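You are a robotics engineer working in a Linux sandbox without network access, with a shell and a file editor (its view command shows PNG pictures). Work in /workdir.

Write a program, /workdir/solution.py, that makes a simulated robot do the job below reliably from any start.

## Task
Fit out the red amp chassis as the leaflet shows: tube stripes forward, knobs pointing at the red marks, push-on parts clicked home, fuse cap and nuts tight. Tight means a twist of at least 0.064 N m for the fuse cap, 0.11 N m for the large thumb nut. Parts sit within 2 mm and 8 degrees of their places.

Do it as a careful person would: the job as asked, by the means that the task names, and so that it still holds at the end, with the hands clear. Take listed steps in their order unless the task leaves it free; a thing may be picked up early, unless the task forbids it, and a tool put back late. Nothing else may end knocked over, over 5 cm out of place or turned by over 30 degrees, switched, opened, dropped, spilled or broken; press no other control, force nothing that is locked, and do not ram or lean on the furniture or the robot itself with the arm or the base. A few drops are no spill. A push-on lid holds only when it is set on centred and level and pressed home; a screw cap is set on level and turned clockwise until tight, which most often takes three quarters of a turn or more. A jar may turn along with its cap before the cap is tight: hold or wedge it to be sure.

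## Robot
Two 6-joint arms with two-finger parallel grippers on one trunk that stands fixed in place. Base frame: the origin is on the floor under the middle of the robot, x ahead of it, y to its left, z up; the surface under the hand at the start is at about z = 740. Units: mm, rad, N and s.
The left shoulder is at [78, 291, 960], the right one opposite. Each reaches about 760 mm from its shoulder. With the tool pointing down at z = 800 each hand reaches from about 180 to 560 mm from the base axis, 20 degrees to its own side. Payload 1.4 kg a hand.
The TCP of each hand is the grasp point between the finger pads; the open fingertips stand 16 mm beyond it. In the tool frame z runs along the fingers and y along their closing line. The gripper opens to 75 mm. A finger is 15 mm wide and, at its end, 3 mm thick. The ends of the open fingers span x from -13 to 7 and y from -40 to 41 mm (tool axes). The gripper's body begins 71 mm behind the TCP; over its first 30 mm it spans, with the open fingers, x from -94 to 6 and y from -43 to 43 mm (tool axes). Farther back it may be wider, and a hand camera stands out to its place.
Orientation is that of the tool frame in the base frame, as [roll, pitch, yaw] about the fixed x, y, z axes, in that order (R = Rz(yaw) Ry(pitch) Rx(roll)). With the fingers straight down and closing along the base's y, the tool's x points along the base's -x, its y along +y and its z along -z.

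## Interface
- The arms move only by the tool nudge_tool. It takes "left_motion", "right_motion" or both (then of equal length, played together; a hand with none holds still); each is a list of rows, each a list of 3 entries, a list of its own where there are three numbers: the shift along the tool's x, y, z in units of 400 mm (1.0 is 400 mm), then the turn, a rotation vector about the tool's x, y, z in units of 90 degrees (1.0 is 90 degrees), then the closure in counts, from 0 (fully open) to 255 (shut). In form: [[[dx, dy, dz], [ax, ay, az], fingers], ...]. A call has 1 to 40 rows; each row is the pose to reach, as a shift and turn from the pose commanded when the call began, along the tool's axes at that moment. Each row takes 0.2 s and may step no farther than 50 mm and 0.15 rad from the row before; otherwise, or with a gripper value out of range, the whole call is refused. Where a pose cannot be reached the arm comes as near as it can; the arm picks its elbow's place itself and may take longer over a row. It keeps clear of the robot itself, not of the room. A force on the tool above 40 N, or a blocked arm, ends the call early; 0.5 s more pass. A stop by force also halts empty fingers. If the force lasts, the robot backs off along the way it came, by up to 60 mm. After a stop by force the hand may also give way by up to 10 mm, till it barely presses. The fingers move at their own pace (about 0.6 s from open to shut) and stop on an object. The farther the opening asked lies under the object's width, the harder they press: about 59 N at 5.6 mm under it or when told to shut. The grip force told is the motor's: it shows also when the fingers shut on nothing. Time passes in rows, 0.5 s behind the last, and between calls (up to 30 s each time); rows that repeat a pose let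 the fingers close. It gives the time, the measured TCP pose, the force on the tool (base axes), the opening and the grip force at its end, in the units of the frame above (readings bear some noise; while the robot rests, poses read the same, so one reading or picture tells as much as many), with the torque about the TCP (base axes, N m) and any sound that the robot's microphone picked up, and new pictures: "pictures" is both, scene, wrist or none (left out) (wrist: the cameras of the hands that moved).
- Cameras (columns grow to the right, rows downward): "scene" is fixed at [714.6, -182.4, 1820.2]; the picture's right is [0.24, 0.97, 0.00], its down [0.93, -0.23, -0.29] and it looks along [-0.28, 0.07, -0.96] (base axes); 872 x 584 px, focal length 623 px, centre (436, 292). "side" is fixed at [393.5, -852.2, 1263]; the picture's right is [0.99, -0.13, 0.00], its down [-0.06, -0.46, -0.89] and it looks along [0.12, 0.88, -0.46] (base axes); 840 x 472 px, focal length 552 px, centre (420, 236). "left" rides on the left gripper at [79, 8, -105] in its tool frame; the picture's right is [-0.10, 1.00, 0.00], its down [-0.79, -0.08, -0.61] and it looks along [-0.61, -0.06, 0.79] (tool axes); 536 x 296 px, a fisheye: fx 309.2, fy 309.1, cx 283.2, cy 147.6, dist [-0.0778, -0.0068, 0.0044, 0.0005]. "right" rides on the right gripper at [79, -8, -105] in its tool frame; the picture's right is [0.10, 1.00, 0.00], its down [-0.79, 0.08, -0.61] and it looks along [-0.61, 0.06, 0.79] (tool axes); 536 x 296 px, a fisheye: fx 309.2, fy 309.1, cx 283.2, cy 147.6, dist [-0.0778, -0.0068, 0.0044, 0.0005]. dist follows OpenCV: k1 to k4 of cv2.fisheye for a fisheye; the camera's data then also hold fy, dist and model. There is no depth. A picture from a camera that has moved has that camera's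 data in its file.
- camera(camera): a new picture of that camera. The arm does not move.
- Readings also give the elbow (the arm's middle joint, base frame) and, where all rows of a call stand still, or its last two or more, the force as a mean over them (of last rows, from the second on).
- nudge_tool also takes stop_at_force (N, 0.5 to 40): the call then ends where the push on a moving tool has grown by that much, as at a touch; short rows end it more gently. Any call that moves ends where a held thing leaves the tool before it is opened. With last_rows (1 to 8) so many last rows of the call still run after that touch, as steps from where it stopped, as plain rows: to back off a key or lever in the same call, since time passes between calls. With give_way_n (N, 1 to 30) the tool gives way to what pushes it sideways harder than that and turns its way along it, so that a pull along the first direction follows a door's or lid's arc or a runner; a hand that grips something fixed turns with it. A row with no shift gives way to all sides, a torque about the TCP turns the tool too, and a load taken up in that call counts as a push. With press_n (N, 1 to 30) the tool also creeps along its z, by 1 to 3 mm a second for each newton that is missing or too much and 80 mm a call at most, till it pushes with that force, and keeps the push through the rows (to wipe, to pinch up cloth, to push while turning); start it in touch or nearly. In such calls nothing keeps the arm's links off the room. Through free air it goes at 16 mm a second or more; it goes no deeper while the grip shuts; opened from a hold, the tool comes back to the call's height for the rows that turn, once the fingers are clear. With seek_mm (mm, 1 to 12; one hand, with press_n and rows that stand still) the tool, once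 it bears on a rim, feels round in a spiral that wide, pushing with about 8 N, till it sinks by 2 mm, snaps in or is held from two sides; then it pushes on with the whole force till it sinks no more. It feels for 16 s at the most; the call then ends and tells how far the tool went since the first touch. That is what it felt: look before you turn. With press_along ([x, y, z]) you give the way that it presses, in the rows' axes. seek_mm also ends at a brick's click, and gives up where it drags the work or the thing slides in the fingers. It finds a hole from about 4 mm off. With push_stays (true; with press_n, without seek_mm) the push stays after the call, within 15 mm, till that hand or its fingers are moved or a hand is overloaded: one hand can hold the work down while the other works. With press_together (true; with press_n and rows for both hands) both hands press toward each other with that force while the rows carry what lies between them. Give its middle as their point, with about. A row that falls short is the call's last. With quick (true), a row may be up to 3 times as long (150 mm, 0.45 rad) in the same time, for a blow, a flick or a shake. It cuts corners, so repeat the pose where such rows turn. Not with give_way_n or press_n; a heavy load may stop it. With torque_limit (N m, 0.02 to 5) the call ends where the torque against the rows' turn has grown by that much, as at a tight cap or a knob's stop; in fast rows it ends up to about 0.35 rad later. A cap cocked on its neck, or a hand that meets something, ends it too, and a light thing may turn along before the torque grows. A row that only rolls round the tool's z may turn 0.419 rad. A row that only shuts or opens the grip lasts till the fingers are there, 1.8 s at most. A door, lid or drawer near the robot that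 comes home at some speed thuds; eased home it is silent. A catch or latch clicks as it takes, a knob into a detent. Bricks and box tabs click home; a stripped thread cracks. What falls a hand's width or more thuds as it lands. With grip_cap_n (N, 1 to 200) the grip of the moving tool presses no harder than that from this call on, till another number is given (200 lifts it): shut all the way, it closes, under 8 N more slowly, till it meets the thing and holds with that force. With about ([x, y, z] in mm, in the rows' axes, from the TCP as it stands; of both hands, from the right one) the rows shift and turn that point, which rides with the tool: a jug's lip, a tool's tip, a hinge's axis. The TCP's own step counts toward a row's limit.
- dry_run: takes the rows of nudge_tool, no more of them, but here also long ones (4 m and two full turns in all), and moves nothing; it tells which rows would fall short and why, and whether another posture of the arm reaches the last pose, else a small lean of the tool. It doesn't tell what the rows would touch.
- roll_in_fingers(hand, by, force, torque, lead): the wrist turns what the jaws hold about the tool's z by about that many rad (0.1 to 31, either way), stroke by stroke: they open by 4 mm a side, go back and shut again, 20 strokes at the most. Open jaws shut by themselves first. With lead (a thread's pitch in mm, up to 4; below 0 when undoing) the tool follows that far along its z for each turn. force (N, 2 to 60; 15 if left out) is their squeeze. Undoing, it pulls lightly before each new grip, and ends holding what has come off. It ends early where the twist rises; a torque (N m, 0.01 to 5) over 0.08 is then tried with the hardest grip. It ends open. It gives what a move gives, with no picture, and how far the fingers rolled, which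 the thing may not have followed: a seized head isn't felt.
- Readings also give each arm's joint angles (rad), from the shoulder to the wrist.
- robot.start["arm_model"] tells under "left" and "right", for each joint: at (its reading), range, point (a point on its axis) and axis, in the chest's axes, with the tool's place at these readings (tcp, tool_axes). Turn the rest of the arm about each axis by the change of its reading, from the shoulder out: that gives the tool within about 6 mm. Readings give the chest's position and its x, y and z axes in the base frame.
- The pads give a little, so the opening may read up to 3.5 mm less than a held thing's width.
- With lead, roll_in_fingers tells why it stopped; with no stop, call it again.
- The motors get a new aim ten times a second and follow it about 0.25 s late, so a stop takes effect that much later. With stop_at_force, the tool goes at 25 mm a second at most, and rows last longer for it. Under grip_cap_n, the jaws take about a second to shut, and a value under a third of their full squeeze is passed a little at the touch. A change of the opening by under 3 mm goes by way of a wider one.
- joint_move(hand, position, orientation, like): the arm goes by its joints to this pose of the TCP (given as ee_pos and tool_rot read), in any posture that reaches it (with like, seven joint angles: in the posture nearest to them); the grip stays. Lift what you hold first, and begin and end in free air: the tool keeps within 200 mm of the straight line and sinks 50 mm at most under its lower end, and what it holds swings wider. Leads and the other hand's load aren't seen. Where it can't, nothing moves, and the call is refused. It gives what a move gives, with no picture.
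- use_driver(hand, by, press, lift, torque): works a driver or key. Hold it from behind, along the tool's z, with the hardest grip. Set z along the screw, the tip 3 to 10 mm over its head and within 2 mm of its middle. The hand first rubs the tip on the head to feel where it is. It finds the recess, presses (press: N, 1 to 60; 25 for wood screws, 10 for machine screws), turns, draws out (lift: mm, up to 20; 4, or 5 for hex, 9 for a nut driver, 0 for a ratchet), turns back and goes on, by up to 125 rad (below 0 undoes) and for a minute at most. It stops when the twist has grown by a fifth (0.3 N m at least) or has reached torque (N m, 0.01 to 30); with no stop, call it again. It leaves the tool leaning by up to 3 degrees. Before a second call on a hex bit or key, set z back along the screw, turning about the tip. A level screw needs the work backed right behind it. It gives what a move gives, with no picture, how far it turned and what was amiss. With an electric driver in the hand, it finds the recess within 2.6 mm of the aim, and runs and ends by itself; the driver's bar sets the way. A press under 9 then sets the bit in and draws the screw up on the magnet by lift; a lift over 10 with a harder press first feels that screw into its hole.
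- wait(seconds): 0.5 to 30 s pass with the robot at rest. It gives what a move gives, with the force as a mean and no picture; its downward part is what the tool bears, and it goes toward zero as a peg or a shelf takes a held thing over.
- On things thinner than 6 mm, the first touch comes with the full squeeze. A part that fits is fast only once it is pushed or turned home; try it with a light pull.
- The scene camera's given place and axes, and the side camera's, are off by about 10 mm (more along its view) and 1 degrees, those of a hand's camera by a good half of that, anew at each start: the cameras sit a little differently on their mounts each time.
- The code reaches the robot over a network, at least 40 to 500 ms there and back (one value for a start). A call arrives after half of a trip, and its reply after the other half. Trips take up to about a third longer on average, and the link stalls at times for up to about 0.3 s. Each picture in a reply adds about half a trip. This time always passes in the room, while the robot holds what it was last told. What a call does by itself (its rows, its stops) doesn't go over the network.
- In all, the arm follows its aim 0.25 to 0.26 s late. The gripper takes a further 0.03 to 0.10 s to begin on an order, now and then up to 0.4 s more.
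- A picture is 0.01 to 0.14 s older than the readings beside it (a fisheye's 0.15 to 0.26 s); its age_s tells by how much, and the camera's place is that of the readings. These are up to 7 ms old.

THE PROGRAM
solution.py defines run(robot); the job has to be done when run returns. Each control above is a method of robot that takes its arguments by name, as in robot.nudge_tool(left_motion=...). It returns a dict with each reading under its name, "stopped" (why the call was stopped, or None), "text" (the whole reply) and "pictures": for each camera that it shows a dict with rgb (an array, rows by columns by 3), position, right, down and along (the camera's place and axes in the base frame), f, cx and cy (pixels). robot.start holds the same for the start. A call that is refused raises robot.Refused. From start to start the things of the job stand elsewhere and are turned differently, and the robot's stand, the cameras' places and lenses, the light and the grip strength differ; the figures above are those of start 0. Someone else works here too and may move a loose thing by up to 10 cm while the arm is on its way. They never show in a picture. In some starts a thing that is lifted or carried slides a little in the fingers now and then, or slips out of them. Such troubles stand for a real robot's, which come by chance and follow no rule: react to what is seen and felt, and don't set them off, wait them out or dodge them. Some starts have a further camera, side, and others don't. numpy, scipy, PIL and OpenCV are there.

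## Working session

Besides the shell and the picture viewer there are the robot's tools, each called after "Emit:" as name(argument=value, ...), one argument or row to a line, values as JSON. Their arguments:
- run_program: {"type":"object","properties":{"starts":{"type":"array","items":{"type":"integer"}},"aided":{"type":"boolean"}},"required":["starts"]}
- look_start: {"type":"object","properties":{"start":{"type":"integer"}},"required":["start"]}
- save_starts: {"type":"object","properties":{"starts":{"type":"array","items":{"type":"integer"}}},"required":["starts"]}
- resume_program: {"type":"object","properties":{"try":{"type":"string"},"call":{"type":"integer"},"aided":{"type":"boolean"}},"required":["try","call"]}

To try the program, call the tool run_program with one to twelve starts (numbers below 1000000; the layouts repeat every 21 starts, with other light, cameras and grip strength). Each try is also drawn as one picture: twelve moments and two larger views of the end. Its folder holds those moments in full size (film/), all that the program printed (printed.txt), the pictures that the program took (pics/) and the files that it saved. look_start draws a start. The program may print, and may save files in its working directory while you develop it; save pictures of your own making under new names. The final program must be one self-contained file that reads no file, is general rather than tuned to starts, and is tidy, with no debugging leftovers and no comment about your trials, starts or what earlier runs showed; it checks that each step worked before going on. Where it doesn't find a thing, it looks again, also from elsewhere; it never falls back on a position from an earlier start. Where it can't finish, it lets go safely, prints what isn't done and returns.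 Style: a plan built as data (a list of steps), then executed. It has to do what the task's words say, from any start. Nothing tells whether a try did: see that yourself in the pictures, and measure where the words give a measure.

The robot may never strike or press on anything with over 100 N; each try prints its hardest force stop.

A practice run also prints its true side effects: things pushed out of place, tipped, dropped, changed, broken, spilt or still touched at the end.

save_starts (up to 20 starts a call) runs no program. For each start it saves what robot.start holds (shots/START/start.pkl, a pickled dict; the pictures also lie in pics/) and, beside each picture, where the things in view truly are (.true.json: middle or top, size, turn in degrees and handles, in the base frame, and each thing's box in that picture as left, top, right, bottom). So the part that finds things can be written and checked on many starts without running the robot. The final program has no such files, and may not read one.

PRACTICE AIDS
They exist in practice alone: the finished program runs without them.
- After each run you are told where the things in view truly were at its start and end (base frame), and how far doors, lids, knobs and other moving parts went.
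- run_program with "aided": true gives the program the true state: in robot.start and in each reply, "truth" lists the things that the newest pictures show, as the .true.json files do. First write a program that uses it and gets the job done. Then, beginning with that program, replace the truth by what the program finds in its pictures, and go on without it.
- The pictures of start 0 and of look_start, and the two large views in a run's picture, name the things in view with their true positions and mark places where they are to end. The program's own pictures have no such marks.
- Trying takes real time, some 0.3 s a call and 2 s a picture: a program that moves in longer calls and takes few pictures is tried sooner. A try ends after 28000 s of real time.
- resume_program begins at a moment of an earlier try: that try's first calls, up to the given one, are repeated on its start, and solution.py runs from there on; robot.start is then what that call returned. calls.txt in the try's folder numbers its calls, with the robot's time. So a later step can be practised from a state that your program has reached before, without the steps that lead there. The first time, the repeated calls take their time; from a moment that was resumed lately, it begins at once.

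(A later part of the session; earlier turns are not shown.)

Emit:
run_program(
  starts=[27,48,69,90,111],
  aided=true,
)

```text
start 27: the program ran to its end; ended at 395 s after 185 calls; force stops 0; side effects: none; picture: runs/009_start27/film.png
truly, at the start (base frame, mm): amp chassis middle [460.0, -55.0, 841.0], turned -90.0 degrees; ceramic fuse middle [435.0, -290.0, 765.0], turned -90.0 degrees; tube guard middle [293.0, -55.0, 766.0], turned -90.0 degrees; small preamp tube middle [485.0, 218.0, 777.0], turned 10.0 degrees; tube shield middle [540.0, 213.0, 782.0], turned -27.0 degrees; small preamp tube middle [485.0, 347.0, 768.0], turned 113.0 degrees; tube shield middle [431.0, 349.0, 773.0], turned 16.0 degrees; black power tube middle [544.0, -282.0, 792.0], turned -25.0 degrees; black power tube middle [562.0, -338.0, 792.0], turned -6.0 degrees; brown rectifier tube middle [415.0, -404.0, 767.0], turned -102.0 degrees; pointer knob middle [350.0, 168.0, 759.0], turned -111.0 degrees; pointer knob middle [295.0, 208.0, 759.0], turned 154.0 degrees; pointer knob middle [317.0, 350.0, 750.0], turned 31.0 degrees; green pilot jewel middle [287.0, -350.0, 758.0], turned -54.0 degrees; fuse cap middle [391.0, -263.0, 760.0], turned -117.0 degrees; large thumb nut middle [265.0, -244.0, 754.0], turned 37.0 degrees
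truly, at the end (base frame, mm): amp chassis middle [460.0, -55.0, 841.0], turned -90.0 degrees; ceramic fuse middle [435.0, -290.0, 765.0], turned -90.0 degrees; tube guard middle [293.0, -55.0, 766.0], turned -90.0 degrees; small preamp tube middle [485.0, 218.0, 777.0], turned 10.0 degrees; tube shield middle [540.0, 213.0, 782.0], turned -27.0 degrees; small preamp tube middle [450.0, 83.0, 839.0], turned -90.0 degrees; tube shield middle [450.0, 83.0, 839.0], turned -30.0 degrees; black power tube middle [544.0, -282.0, 792.0], turned -25.0 degrees; black power tube middle [562.0, -338.0, 792.0], turned -6.0 degrees; brown rectifier tube middle [415.0, -404.0, 767.0], turned -102.0 degrees; pointer knob middle [350.0, 168.0, 759.0], turned -111.0 degrees; pointer knob middle [295.0, 208.0, 759.0], turned 154.0 degrees; pointer knob middle [317.0, 350.0, 750.0], turned 31.0 degrees; green pilot jewel middle [287.0, -350.0, 758.0], turned -54.0 degrees; fuse cap middle [391.0, -263.0, 760.0], turned -117.0 degrees; large thumb nut middle [265.0, -244.0, 754.0], turned 37.0 degrees
., 140., 833.]), 0, 1)
  7 near fit98 est [ -9.  138.4 823.9] true (array([-10., 139., 825.]), 0, 1)
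  probe (0, 0) [ 0.5 -1.  14.2] -> [ 0.8 -0.7  3.3]
  probe (1.2, 0) [ 0.9  0.8 12.9] -> [ 3.2 -0.6  5.1]
  probe (-1.2, 0) [-0.9 -0.6 11.8] -> [ 0.4 -1.2  3. ]
  probe (0, 1.2) [ 0.1  1.  12.4] -> [ 1.6 -0.1  3.5]
  probe (0, -1.2) [ 0.2 -0.5 11.5] -> [ 0.7 -2.3  4.5]
  probe (2.4, 0) [ 1.6 -0.3 10.5] -> [ 3.9 -0.9  4.9]
  probe (-2.4, 0) [-2.2 -0.2 11.6] -> [-0.1 -1.1  3.4]
  probe (0, 2.4) [-0.5  2.4 11.5] -> [1.3 1.5 3.7]
  probe (0, -2.4) [ 0.7 -3.1 12.7] -> [ 1.1 -2.6  5.1]
  8 after scan fit95 est [-10.7 137.5 819.7] true (array([-11., 136., 822.]), 0, 1)
  spiral (3, 0) [ 4.  -0.6  7.2] -> [ 4.  -2.5  6.4]
  spiral (0, 3) [1.  2.5 6.5] -> [-0.3  0.6  5.4]
  spiral (-2.5, -2) [-0.7 -2.5  8.2] -> [-0.6 -6.4  8.7]
  9 after spirals fit95 est [-16.3 132.3 821.8] true (array([-16., 133., 825.]), 0, 1)
 in t211 [-10.1 136.5 810.9] F [1.7 0.3 1.2] o 19.6
 F4 t212 [-10.3 137.3 806.1] F [-0.5  0.3  4. ] o 19.6 snap
  10 pressed fit93 est [-10.6 136.1 806.9] true (array([-10., 138., 810.]), 0, 1)
  11 released fit110 est  true (array([-10., 138., 810.]), 0, 0)
plan 2.4 True
picked shield pitch10 o 27.4 f 42.5 off [ 0.4 -0.2 -0.8]
  13 hover fit93 est [-10.2 138.7 880.7] true (array([-10., 139., 881.]), 59, 1)
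  14 near fit92 est [ -8.  136.9 826.5] true (array([ -8., 137., 826.]), 59, 0)
  probe (0, 0) [-0.2 -0.2 13.7] -> [-1.2 -1.6  7.1]
  probe (1.2, 0) [ 0.6 -0.4 13.6] -> [-0.2 -1.2  3.3]
  probe (-1.2, 0) [-0.1  0.8 14.5] -> [-0.9 -0.7  7. ]
  probe (0, 1.2) [ 0.9  0.7 14.6] -> [-0.2 -0.5  7.2]
  probe (0, -1.2) [-1.1 -0.3 14.3] -> [ 0.1 -1.3  7.4]
  probe (2.4, 0) [ 1.  -1.5 13.8] -> [-0.2 -1.5  7.1]
  probe (-2.4, 0) [-0.2  1.3 13.9] -> [-1.4 -0.1  7. ]
  probe (0, 2.4) [ 1.4  0.8 14.3] -> [ 1.2 -0.4  7.8]
  probe (0, -2.4) [-2.8 -0.4 13.9] -> [-2.  -1.7  7.9]
  15 after scan fit98 est [ -9.9 136.4 820.6] true (array([-10., 137., 819.]), 59, 1)
  spiral (3, 0) [-0.1 -1.9  9.6] -> [ 0.9 -1.1  6.3]
  spiral (0, 3) [ 2.3  0.1 10. ] -> [2.  0.5 8.5] pop
  spiral (-2.5, -2) [-1.6  0.2  8.6] -> [ 0.2 -0.   5.6]
  16 after spirals fit96 est [-12.1 137.3 819.6] true (array([-12., 137., 819.]), 59, 1)
 in t389 [ -9.4 138.4 809.2] F [ 1.1 -0.2  0. ] o 27.4
 F4 t390 [-10.2 138.  805.2] F [-4.7  2.   3.1] o 27.4 snap
  17 pressed fit106 est [ -9.7 137.5 806.6] true (array([-10., 138., 806.]), 59, 0)
  18 released fit112 est  true (array([-10., 138., 806.]), 59, 0)

start 48: the program ran to its end; ended at 483 s after 209 calls; force stops 0; side effects: none; picture: runs/009_start48/film.png
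truly, at the start (base frame, mm): amp chassis middle [460.0, -55.0, 841.0], turned -90.0 degrees; ceramic fuse middle [435.0, -290.0, 765.0], turned -90.0 degrees; tube guard middle [293.0, -55.0, 766.0], turned -90.0 degrees; small preamp tube middle [485.0, 218.0, 777.0], turned 10.0 degrees; tube shield middle [540.0, 213.0, 782.0], turned -27.0 degrees; small preamp tube middle [485.0, 347.0, 768.0], turned 113.0 degrees; tube shield middle [431.0, 349.0, 773.0], turned 16.0 degrees; black power tube middle [544.0, -282.0, 792.0], turned -25.0 degrees; black power tube middle [562.0, -338.0, 792.0], turned -6.0 degrees; brown rectifier tube middle [415.0, -404.0, 767.0], turned -102.0 degrees; pointer knob middle [350.0, 168.0, 759.0], turned -111.0 degrees; pointer knob middle [295.0, 208.0, 759.0], turned 154.0 degrees; pointer knob middle [317.0, 350.0, 750.0], turned 31.0 degrees; green pilot jewel middle [287.0, -350.0, 758.0], turned -54.0 degrees; fuse cap middle [391.0, -263.0, 760.0], turned -117.0 degrees; large thumb nut middle [265.0, -244.0, 754.0], turned 37.0 degrees
truly, at the end (base frame, mm): amp chassis middle [460.0, -55.0, 841.0], turned -90.0 degrees; ceramic fuse middle [435.0, -290.0, 765.0], turned -90.0 degrees; tube guard middle [293.0, -55.0, 766.0], turned -90.0 degrees; small preamp tube middle [485.0, 218.0, 777.0], turned 10.0 degrees; tube shield middle [540.0, 213.0, 782.0], turned -27.0 degrees; small preamp tube middle [485.0, 347.0, 768.0], turned 113.0 degrees; tube shield middle [431.0, 349.0, 773.0], turned 16.0 degrees; black power tube middle [544.0, -282.0, 792.0], turned -25.0 degrees; black power tube middle [562.0, -338.0, 792.0], turned -6.0 degrees; brown rectifier tube middle [415.0, -404.0, 767.0], turned -102.0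 degrees; pointer knob middle [350.0, 168.0, 759.0], turned -111.0 degrees; pointer knob middle [394.0, 55.0, 817.0], turned -89.0 degrees; pointer knob middle [394.0, -5.0, 817.0], turned -90.0 degrees; green pilot jewel middle [287.0, -350.0, 758.0], turned -54.0 degrees; fuse cap middle [391.0, -263.0, 760.0], turned -117.0 degrees; large thumb nut middle [265.0, -244.0, 754.0], turned 37.0 degrees
ray([-68., 113., 833.]), 0, 1)
  9 near fit136 est [-68.9 109.9 824.2] true (array([-69., 111., 825.]), 0, 1)
  probe (0, 0) [ 0.2 -0.4 12.5] -> [ 2.7 -1.5  3.6]
  probe (1.2, 0) [ 1.3  0.2 14. ] -> [ 3.8 -1.4  4.6]
  probe (-1.2, 0) [-0.2  0.2 14.2] -> [-0.6 -0.6  5.9]
  probe (0, 1.2) [ 0.3  0.6 12.9] -> [ 2.8 -0.9  3.9]
  probe (0, -1.2) [ 0.1 -2.  12.1] -> [ 1.4 -2.3  4.8]
  probe (2.4, 0) [ 2.5  0.3 13.1] -> [ 3.  -1.2  4.6]
  probe (-2.4, 0) [-3.2  0.4 12.7] -> [-1.1 -2.3  6.2]
  probe (0, 2.4) [ 0.6  2.1 13. ] -> [3.6 0.7 4.5]
  probe (0, -2.4) [ 0.2 -3.  12.9] -> [ 0.8 -3.9  5.7]
  10 after scan fit126 est [-70.8 109.  818.1] true (array([-70., 110., 821.]), 0, 1)
  spiral (3, 0) [ 5.2 -2.5  8.7] -> [ 3.4 -3.6  5.7]
  spiral (0, 3) [0.9 0.7 8.9] -> [-0.8 -0.3  5. ]
  spiral (-2.5, -2) [-1.2 -2.9  8.8] -> [-3.2 -8.   5. ]
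  11 after spirals fit131 est [-73.6 107.1 821.2] true (array([-74., 109., 822.]), 0, 1)
 in t266 [-66.  107.5 813.5] F [-0.5  1.2  1.5] o 29.7
 F4 t267 [-65.9 107.9 805.6] F [-0.1 -0.1  1.1] o 29.7 snap
  12 pressed fit123 est [-66.  107.4 805.9] true (array([-66., 110., 807.]), 0, 1)
  13 released fit210 est  true (array([-66., 110., 807.]), 0, 0)
plan 0.4 True
picked knob pitch10 o 29.4 f 42.7 off [-0.3 -0.7 -0.5]
  15 hover fit148 est [-66.   48.9 834.9] true (array([-67.,  48., 834.]), 0, 1)
  16 near fit129 est [-67.8  50.8 823.7] true (array([-69.,  50., 823.]), 0, 1)
  probe (0, 0) [ 0.7  0.2 12.8] -> [ 2.  -1.   6.8]
  probe (1.2, 0) [ 1.9 -0.4 13. ] -> [ 2.5 -0.6  5.8]
  probe (-1.2, 0) [-1.3 -0.4 13.3] -> [ 0.6 -1.6  7.2]
  probe (0, 1.2) [ 1.   0.3 13.9] -> [1.6 0.4 6.4]
  probe (0, -1.2) [-1.1 -0.2  9.4] -> [ 1.2 -1.9  7.1]
  probe (2.4, 0) [ 1.7 -0.  12.9] -> [ 2.8 -0.9  6.4]
  probe (-2.4, 0) [-2.7 -0.4 12.4] -> [-0.9 -1.6  7.1]
  probe (0, 2.4) [-0.3  2.3 14.7] -> [2.7 0.5 5.3]
  probe (0, -2.4) [-0.3 -2.5 12.7] -> [ 1.9 -4.3  7. ]
  17 after scan fit126 est [-69.2  47.1 821.4] true (array([-69.,  47., 820.]), 0, 0)
  spiral (3, 0) [ 4.4 -1.1 10. ] -> [ 5.6 -3.2  7.5]
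  spiral (0, 3) [0.2 3.4 7.9] -> [ 1.6 -0.3  7.7]
  spiral (-2.5, -2) [-0.8 -4.2 11.3] -> [-2.3 -6.4  7.9]
  18 after spirals fit147 est [-73.7  48.  823.6] true (array([-74.,  47., 823.]), 0, 1)
 in t476 [-65.9  50.6 809.7] F [ 1.8 -1.4  1. ] o 29.4
 F4 t477 [-66.3  50.2 806.8] F [1.5 0.6 2.9] o 29.4 snap
  19 pressed fit110 est [-65.7  50.5 807.4] true (array([-66.,  50., 807.]), 0, 1)
  20 released fit176 est  true (array([-66.,  50., 807.]), 0, 0)

start 69: the program ran to its end; ended at 405 s after 187 calls; force stops 0; side effects: none; picture: runs/009_start69/film.png
truly, at the start (base frame, mm): amp chassis middle [460.0, -55.0, 841.0], turned -90.0 degrees; ceramic fuse middle [435.0, -290.0, 765.0], turned -90.0 degrees; tube guard middle [293.0, -55.0, 766.0], turned -90.0 degrees; small preamp tube middle [485.0, 218.0, 777.0], turned 10.0 degrees; tube shield middle [540.0, 213.0, 782.0], turned -27.0 degrees; small preamp tube middle [485.0, 347.0, 768.0], turned 113.0 degrees; tube shield middle [431.0, 349.0, 773.0], turned 16.0 degrees; black power tube middle [544.0, -282.0, 792.0], turned -25.0 degrees; black power tube middle [562.0, -338.0, 792.0], turned -6.0 degrees; brown rectifier tube middle [415.0, -404.0, 767.0], turned -102.0 degrees; pointer knob middle [350.0, 168.0, 759.0], turned -111.0 degrees; pointer knob middle [295.0, 208.0, 759.0], turned 154.0 degrees; pointer knob middle [317.0, 350.0, 750.0], turned 31.0 degrees; green pilot jewel middle [287.0, -350.0, 758.0], turned -54.0 degrees; fuse cap middle [391.0, -263.0, 760.0], turned -117.0 degrees; large thumb nut middle [265.0, -244.0, 754.0], turned 37.0 degrees
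truly, at the end (base frame, mm): amp chassis middle [460.0, -55.0, 841.0], turned -90.0 degrees; ceramic fuse middle [435.0, -290.0, 765.0], turned -90.0 degrees; tube guard middle [293.0, -55.0, 766.0], turned -90.0 degrees; small preamp tube middle [485.0, 218.0, 777.0], turned 10.0 degrees; tube shield middle [540.0, 213.0, 782.0], turned -27.0 degrees; small preamp tube middle [485.0, 347.0, 768.0], turned 113.0 degrees; tube shield middle [431.0, 349.0, 773.0], turned 16.0 degrees; black power tube middle [450.0, -101.0, 849.0], turned -92.0 degrees; black power tube middle [562.0, -338.0, 792.0], turned -6.0 degrees; brown rectifier tube middle [415.0, -404.0, 767.0], turned -102.0 degrees; pointer knob middle [350.0, 168.0, 759.0], turned -111.0 degrees; pointer knob middle [295.0, 208.0, 759.0], turned 154.0 degrees; pointer knob middle [317.0, 350.0, 750.0], turned 31.0 degrees; green pilot jewel middle [392.0, -130.0, 818.0], turned -45.0 degrees; fuse cap middle [391.0, -263.0, 760.0], turned -117.0 degrees; large thumb nut middle [265.0, -244.0, 754.0], turned 37.0 degrees
   0.6 18.4] -> [-0.6  1.9  8.3]
  probe (0, -1.2) [-0.7 -1.7 18.8] -> [ 2.2  0.9 11.8]
  probe (2.4, 0) [ 1.6 -0.9 18.5] -> [ 2.8  0.2 11.6]
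  probe (-2.4, 0) [-2.3 -0.3 18.4] -> [0.  0.5 9.8]
  probe (0, 2.4) [ 0.1  1.8 18.7] -> [0.4 1.7 9.4]
  probe (0, -2.4) [-0.3 -1.9 18.7] -> [ 1.2 -1.6 11.8]
  8 after scan fit142 est [-10.3 -48.9 825.8] true (array([-10. , -49. , 826.5]), 0, 0)
  spiral (3, 0) [ 3.   0.5 13.4] -> [ 3.4  0.5 12.1]
  spiral (0, 3) [ 0.8  3.1 13.1] -> [ 0.4  2.  11. ]
  spiral (-2.5, -2) [-1.8 -1.4 13.5] -> [-1.3 -2.8 12.1]
  9 after spirals fit137 est [-11.1 -49.1 826.8] true (array([-11. , -50. , 827.5]), -2, 0)
 in t217 [ -9.9 -45.4 807.1] F [0.7 0.  0.7] o 27.0
 F4 t218 [-10.3 -45.8 804.2] F [0.8 1.  3.7] o 27.0 snap
  10 pressed fit131 est [-10.4 -45.7 804.7] true (array([-10. , -46. , 806.5]), -2, 0)
  11 released fit153 est  true (array([-10. , -46. , 806.5]), -2, 0)
plan 3.4 True
picked jewel pitch0 o 15.7 f 41.8 off [0.  0.2 0.2]
  13 hover fit119 est [-68.4 -76.8 828.9] true (array([-68. , -77. , 830.5]), 45, 0)
  14 near fit110 est [-68.3 -75.5 818.3] true (array([-68. , -77. , 819.5]), 45, 0)
  probe (0, 0) [ 1.2  0.7 10.8] -> [ 1.1 -0.4  2.1]
  probe (1.2, 0) [ 0.9 -1.  10.6] -> [ 3.9 -1.9  2.7]
  probe (-1.2, 0) [-0.5  0.4  9.8] -> [1.5 0.5 1.5]
  probe (0, 1.2) [ 1.2  0.3 10.3] -> [2.  0.3 1.7]
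  probe (0, -1.2) [-1.5 -0.5  9.8] -> [ 0.8 -1.4  2.5]
  probe (2.4, 0) [ 1.9 -1.6 10. ] -> [ 3.9 -2.7  2.7]
  probe (-2.4, 0) [-1.4  1.7  9.9] -> [1.2 1.6 0.6]
  probe (0, 2.4) [ 0.5  2.2 10.1] -> [3.8 1.7 2.6]
  probe (0, -2.4) [-1.9 -1.6  9.6] -> [ 0.8 -2.   2.7]
  15 after scan fit102 est [-69.2 -79.3 814.9] true (array([-69. , -79. , 816.5]), 45, 1)
  spiral (3, 0) [ 5.2 -2.4  5.4] -> [ 2.2 -0.6  2.2]
  spiral (0, 3) [3.7 1.7 5.8] -> [2.  0.9 3.4]
  spiral (-2.5, -2) [-1.9 -0.6  5.4] -> [-3.5  1.6  3. ]
  16 after spirals fit116 est [-73.5 -79.1 817.1] true (array([-73. , -80. , 818.5]), 45, 1)
 in t392 [-67.7 -75.5 809.9] F [-1.5  0.5  0.5] o 15.7
 F4 t393 [-67.9 -74.6 807.9] F [1.3 0.9 4.3] o 15.7
 F8 t394 [-68.3 -74.  807.3] F [-0.8  0.   7.2] o 15.7
 F12 t395 [-68.5 -74.  806.8] F [-0.2  0.8 11.3] o 15.7
 F16 t396 [-69.  -74.4 805.9] F [-2.4 -1.2 15.1] o 15.7
 F22 t397 [-69.6 -73.3 805.4] F [ 0.8  0.8 21.1] o 15.7
 F30 t398 [-71.9 -75.  802.7] F [-1.6  0.6 27.8] o 15.7
  17 pressed fit91 est [-67.8 -74.8 808. ] true (array([-68. , -75. , 810.5]), 45, 0)
  18 released fit103 est  true (array([-68. , -75. , 808.5]), 45, 0)

start 90: the program ran to its end; ended at 431 s after 182 calls; force stops 0; side effects: none; picture: runs/009_start90/film.png
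truly, at the start (base frame, mm): amp chassis middle [460.0, -55.0, 841.0], turned -90.0 degrees; ceramic fuse middle [435.0, -290.0, 765.0], turned -90.0 degrees; tube guard middle [293.0, -55.0, 766.0], turned -90.0 degrees; small preamp tube middle [485.0, 218.0, 777.0], turned 10.0 degrees; tube shield middle [540.0, 213.0, 782.0], turned -27.0 degrees; small preamp tube middle [485.0, 347.0, 768.0], turned 113.0 degrees; tube shield middle [431.0, 349.0, 773.0], turned 16.0 degrees; black power tube middle [544.0, -282.0, 792.0], turned -25.0 degrees; black power tube middle [562.0, -338.0, 792.0], turned -6.0 degrees; brown rectifier tube middle [415.0, -404.0, 767.0], turned -102.0 degrees; pointer knob middle [350.0, 168.0, 759.0], turned -111.0 degrees; pointer knob middle [295.0, 208.0, 759.0], turned 154.0 degrees; pointer knob middle [317.0, 350.0, 750.0], turned 31.0 degrees; green pilot jewel middle [287.0, -350.0, 758.0], turned -54.0 degrees; fuse cap middle [391.0, -263.0, 760.0], turned -117.0 degrees; large thumb nut middle [265.0, -244.0, 754.0], turned 37.0 degrees
truly, at the end (base frame, mm): amp chassis middle [460.0, -55.0, 841.0], turned -90.0 degrees; ceramic fuse middle [393.0, -190.0, 821.0], turned 159.0 degrees; tube guard middle [293.0, -55.0, 766.0], turned -90.0 degrees; small preamp tube middle [485.0, 218.0, 777.0], turned 10.0 degrees; tube shield middle [540.0, 213.0, 782.0], turned -27.0 degrees; small preamp tube middle [485.0, 347.0, 768.0], turned 113.0 degrees; tube shield middle [431.0, 349.0, 773.0], turned 16.0 degrees; black power tube middle [544.0, -282.0, 792.0], turned -25.0 degrees; black power tube middle [562.0, -338.0, 792.0], turned -6.0 degrees; brown rectifier tube middle [415.0, -404.0, 767.0], turned -102.0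 degrees; pointer knob middle [350.0, 168.0, 759.0], turned -111.0 degrees; pointer knob middle [295.0, 208.0, 759.0], turned 154.0 degrees; pointer knob middle [317.0, 350.0, 750.0], turned 31.0 degrees; green pilot jewel middle [287.0, -350.0, 758.0], turned -54.0 degrees; fuse cap middle [392.0, -190.0, 832.0], turned 76.0 degrees; large thumb nut middle [265.0, -244.0, 754.0], turned 37.0 degrees
29.]), 45, 0)
  probe (0, 0) [ 0.9 -0.1 25.5] -> [ 0.4 -0.9 16.5]
  probe (1.2, 0) [ 0.9 -0.8 26.1] -> [ 2.5 -1.8 21.7]
  probe (-1.2, 0) [-0.9  0.6 25.7] -> [ 0.4 -0.7 16.8]
  probe (0, 1.2) [ 0.2  1.6 25.5] -> [ 2.9 -0.1 22.1]
  probe (0, -1.2) [-1.  -0.9 26.2] -> [ 0.2 -1.  16. ]
  probe (2.4, 0) [ 1.8 -2.1 26.6] -> [ 3.2 -3.4 22.1]
  probe (-2.4, 0) [-1.8  1.1 26.2] -> [ 0.3 -0.6 16.6]
  probe (0, 2.4) [ 0.4  1.9 25. ] -> [ 3.9  1.2 22. ]
  probe (0, -2.4) [-1.6 -1.6 26. ] -> [-0.  -1.6 18.2]
  8 after scan fit131 est [ -70.1 -138.1  825.5] true (array([ -70., -136.,  826.]), 45, 0)
  spiral (3, 0) [ 3.2 -3.1 22. ] -> [ 0.7 -4.5 22. ]
  spiral (0, 3) [ 4.6  0.8 23. ] -> [ 0.8  0.1 19.5]
  spiral (-2.5, -2) [-0.8 -0.4 21.4] -> [-0.9  0.6 19.2]
  9 after spirals fit137 est [ -72.  -138.2  829.2] true (array([ -72., -137.,  829.]), 45, 1)
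 in t224 [ -67.4 -136.4  804.1] F [0.3 1.1 2.7] o 5.3
 F4 t225 [ -67.6 -136.   803.7] F [0.6 1.2 5.2] o 5.3
  10 pressed fit121 est [ -67.8 -136.4  804.5] true (array([ -68., -135.,  805.]), 45, 0)
  11 released fit159 est  true (array([ -68., -135.,  805.]), 45, 0)
plan 2.4 True
picked fuse cap pitch10 o 17.8 f 43.4 off [-0.5  1.4 -0.8]
  13 hover fit183 est [ -68.4 -136.6  848.2] true (array([ -69. , -137. ,  849.5]), 165, 0)
  14 near fit155 est [ -69.  -135.6  836.9] true (array([ -69. , -136. ,  838.5]), 165, 0)
  probe (0, 0) [ 0.3 -0.5 21.5] -> [-0.8 -0.9 11. ]
  probe (1.2, 0) [-0.4 -0.3 19.8] -> [-3.  -2.1 11.6]
  probe (-1.2, 0) [ 0.8 -0.2 21. ] -> [-0.4 -0.4  9.9]
  probe (0, 1.2) [-1.4 -2.  21.6] -> [ 0.7 -1.  10. ]
  probe (0, -1.2) [ 0.2  2.  20.7] -> [-2.8 -0.5 10.8]
  probe (2.4, 0) [-2.7 -0.9 21.3] -> [-3.7 -2.6 10.5]
  probe (-2.4, 0) [ 0.9  0.4 21.8] -> [ 3.   0.  11.1]
  probe (0, 2.4) [ 1.  -2.2 21.5] -> [ 0.6 -3.5 10.5]
  probe (0, -2.4) [-0.2  2.5 20.3] -> [-1.5  1.3 11.6]
  15 after scan fit150 est [ -69.8 -138.8  835.2] true (array([ -70. , -139. ,  836.5]), 166, 1)
  spiral (3, 0) [-3.8 -0.9 17.4] -> [-3.3  0.8 14.3]
  spiral (0, 3) [ 0.5 -3.5 16.6] -> [-0.6 -1.5 14. ]
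  spiral (-2.5, -2) [ 1.2  1.7 15.9] -> [ 0.6  1.8 14.9]
  16 after spirals fit157 est [ -70.9 -138.9  836.1] true (array([ -71. , -139. ,  837.5]), 166, 0)
 in t423 [ -66.6 -135.1  818.9] F [0.3 0.5 3.2] o 17.9
 F4 t424 [ -66.8 -134.8  818.5] F [0.7 1.1 6.3] o 17.8
  17 pressed fit128 est [ -66.9 -134.8  819.3] true (array([ -68. , -135. ,  820.5]), 167, 0)
  18 released fit195 est  true (array([ -68. , -135. ,  820.5]), 166, 0)

start 111: the program ran to its end; ended at 236 s after 102 calls; force stops 0; side effects: none; picture: runs/009_start111/film.png
truly, at the start (base frame, mm): amp chassis middle [460.0, -55.0, 841.0], turned -90.0 degrees; ceramic fuse middle [435.0, -290.0, 765.0], turned -90.0 degrees; tube guard middle [293.0, -55.0, 766.0], turned -90.0 degrees; small preamp tube middle [485.0, 218.0, 777.0], turned 10.0 degrees; tube shield middle [540.0, 213.0, 782.0], turned -27.0 degrees; small preamp tube middle [485.0, 347.0, 768.0], turned 113.0 degrees; tube shield middle [431.0, 349.0, 773.0], turned 16.0 degrees; black power tube middle [544.0, -282.0, 792.0], turned -25.0 degrees; black power tube middle [562.0, -338.0, 792.0], turned -6.0 degrees; brown rectifier tube middle [415.0, -404.0, 767.0], turned -102.0 degrees; pointer knob middle [350.0, 168.0, 759.0], turned -111.0 degrees; pointer knob middle [295.0, 208.0, 759.0], turned 154.0 degrees; pointer knob middle [317.0, 350.0, 750.0], turned 31.0 degrees; green pilot jewel middle [287.0, -350.0, 758.0], turned -54.0 degrees; fuse cap middle [391.0, -263.0, 760.0], turned -117.0 degrees; large thumb nut middle [265.0, -244.0, 754.0], turned 37.0 degrees
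truly, at the end (base frame, mm): amp chassis middle [460.0, -55.0, 841.0], turned -90.0 degrees; ceramic fuse middle [435.0, -290.0, 765.0], turned -90.0 degrees; tube guard middle [450.0, -107.0, 920.0], turned -90.0 degrees; small preamp tube middle [485.0, 218.0, 777.0], turned 10.0 degrees; tube shield middle [540.0, 213.0, 782.0], turned -27.0 degrees; small preamp tube middle [485.0, 347.0, 768.0], turned 113.0 degrees; tube shield middle [431.0, 349.0, 773.0], turned 16.0 degrees; black power tube middle [544.0, -282.0, 792.0], turned -25.0 degrees; black power tube middle [562.0, -338.0, 792.0], turned -6.0 degrees; brown rectifier tube middle [415.0, -404.0, 767.0], turned -102.0 degrees; pointer knob middle [350.0, 168.0, 759.0], turned -112.0 degrees; pointer knob middle [295.0, 208.0, 759.0], turned 153.0 degrees; pointer knob middle [317.0, 350.0, 750.0], turned 31.0 degrees; green pilot jewel middle [287.0, -350.0, 758.0], turned -54.0 degrees; fuse cap middle [391.0, -263.0, 760.0], turned -117.0 degrees; large thumb nut middle [265.0, -244.0, 754.0], turned 37.0 degrees
plan 0.3 True
picked guard pitch10 o 47.6 f 55.8 off [0.1 0.2 0.3]
  6 hover fit40 est [-11.  -53.4 935.9] true (array([-12. , -53. , 936.5]), 0, 0)
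  7 near fit46 est [-10.4 -52.2 926.3] true (array([-11. , -52. , 926.5]), 0, 0)
  probe (0, 0) [-0.3 -0.4 16.1] -> [ 0.4 -0.5 13.8]
  probe (1.2, 0) [ 0.6 -0.1 16. ] -> [ 1.9 -0.5 14.1]
  probe (-1.2, 0) [-1.1 -0.7 14.9] -> [0.7 1.8 7.2]
  probe (0, 1.2) [ 0.5 -0.4 15.5] -> [0.9 2.5 4.9]
  probe (0, -1.2) [ 1.4 -2.1 15.9] -> [ 1.2 -1.  13.8]
  probe (2.4, 0) [ 2.1 -0.2 15.6] -> [2.  0.7 4.3]
  probe (-2.4, 0) [-2.9  0.4 16.3] -> [-0.7  0.6 13.8]
  probe (0, 2.4) [-0.2  2.8 16.6] -> [0.5 3.  4.4]
  probe (0, -2.4) [ 0.3 -2.2 15. ] -> [ 1.3 -2.2 13.9]
  8 after scan fit46 est [-10.5 -55.5 928.2] true (array([-12. , -56. , 928.5]), 0, 0)
  spiral (3, 0) [ 5.7  0.1 14.2] -> [ 3.9 -1.  14. ]
  spiral (0, 3) [ 1.1  3.6 14.4] -> [0.9 2.1 9.5]
  spiral (-2.5, -2) [-1.4 -1.1 14. ] -> [ 1.1  0.7 10. ]
  9 after spirals fit38 est [-13.4 -52.7 929.8] true (array([-14. , -54. , 930.5]), 0, 0)
 in t228 [ -9.  -51.5 913.9] F [0.5 0.2 2.7] o 47.6
 F4 t229 [ -9.3 -51.2 913.5] F [3.  2.  8.1] o 47.6
  10 pressed fit42 est [ -9.4 -50.7 914.3] true (array([-10. , -52. , 914.5]), 0, 0)
  11 released fit62 est  true (array([-10. , -52. , 914.5]), 0, 0)
plan 1001.5 True
TROUBLE no plan
```

```bash
cd /workdir; wc -l src/*.py dev/*.py tools/*
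```

```text
    162 src/p1_geometry.py
    207 src/p2_pictures.py
    113 src/p3_shapes.py
    111 src/p4_world.py
    205 src/p5_arm.py
    177 src/p6_planning.py
     11 dev/an1.py
     28 dev/an2.py
     13 dev/an3.py
     13 dev/an8.py
     12 dev/an8b.py
     19 dev/ba1.py
     51 dev/ba2.py
     58 dev/ba3.py
    985 dev/core.py
     19 dev/dv.py
     69 dev/e0.py
     26 dev/g0.py
     74 dev/k0.py
     28 dev/m0.py
     31 dev/mock.py
      9 dev/o1.py
     21 dev/o2.py
     12 dev/o3.py
     14 dev/t1.py
     65 dev/x0.py
     35 dev/x9.py
     86 dev/xa.py
      0 tools/__pycache__
      6 tools/build.py
      5 tools/crop.py
      2 tools/last.sh
      7 tools/lay.py
     12 tools/mont.py
     17 tools/sheet.py
     12 tools/truth.py
   2715 totalwc: tools/__pycache__: Is a directory
```

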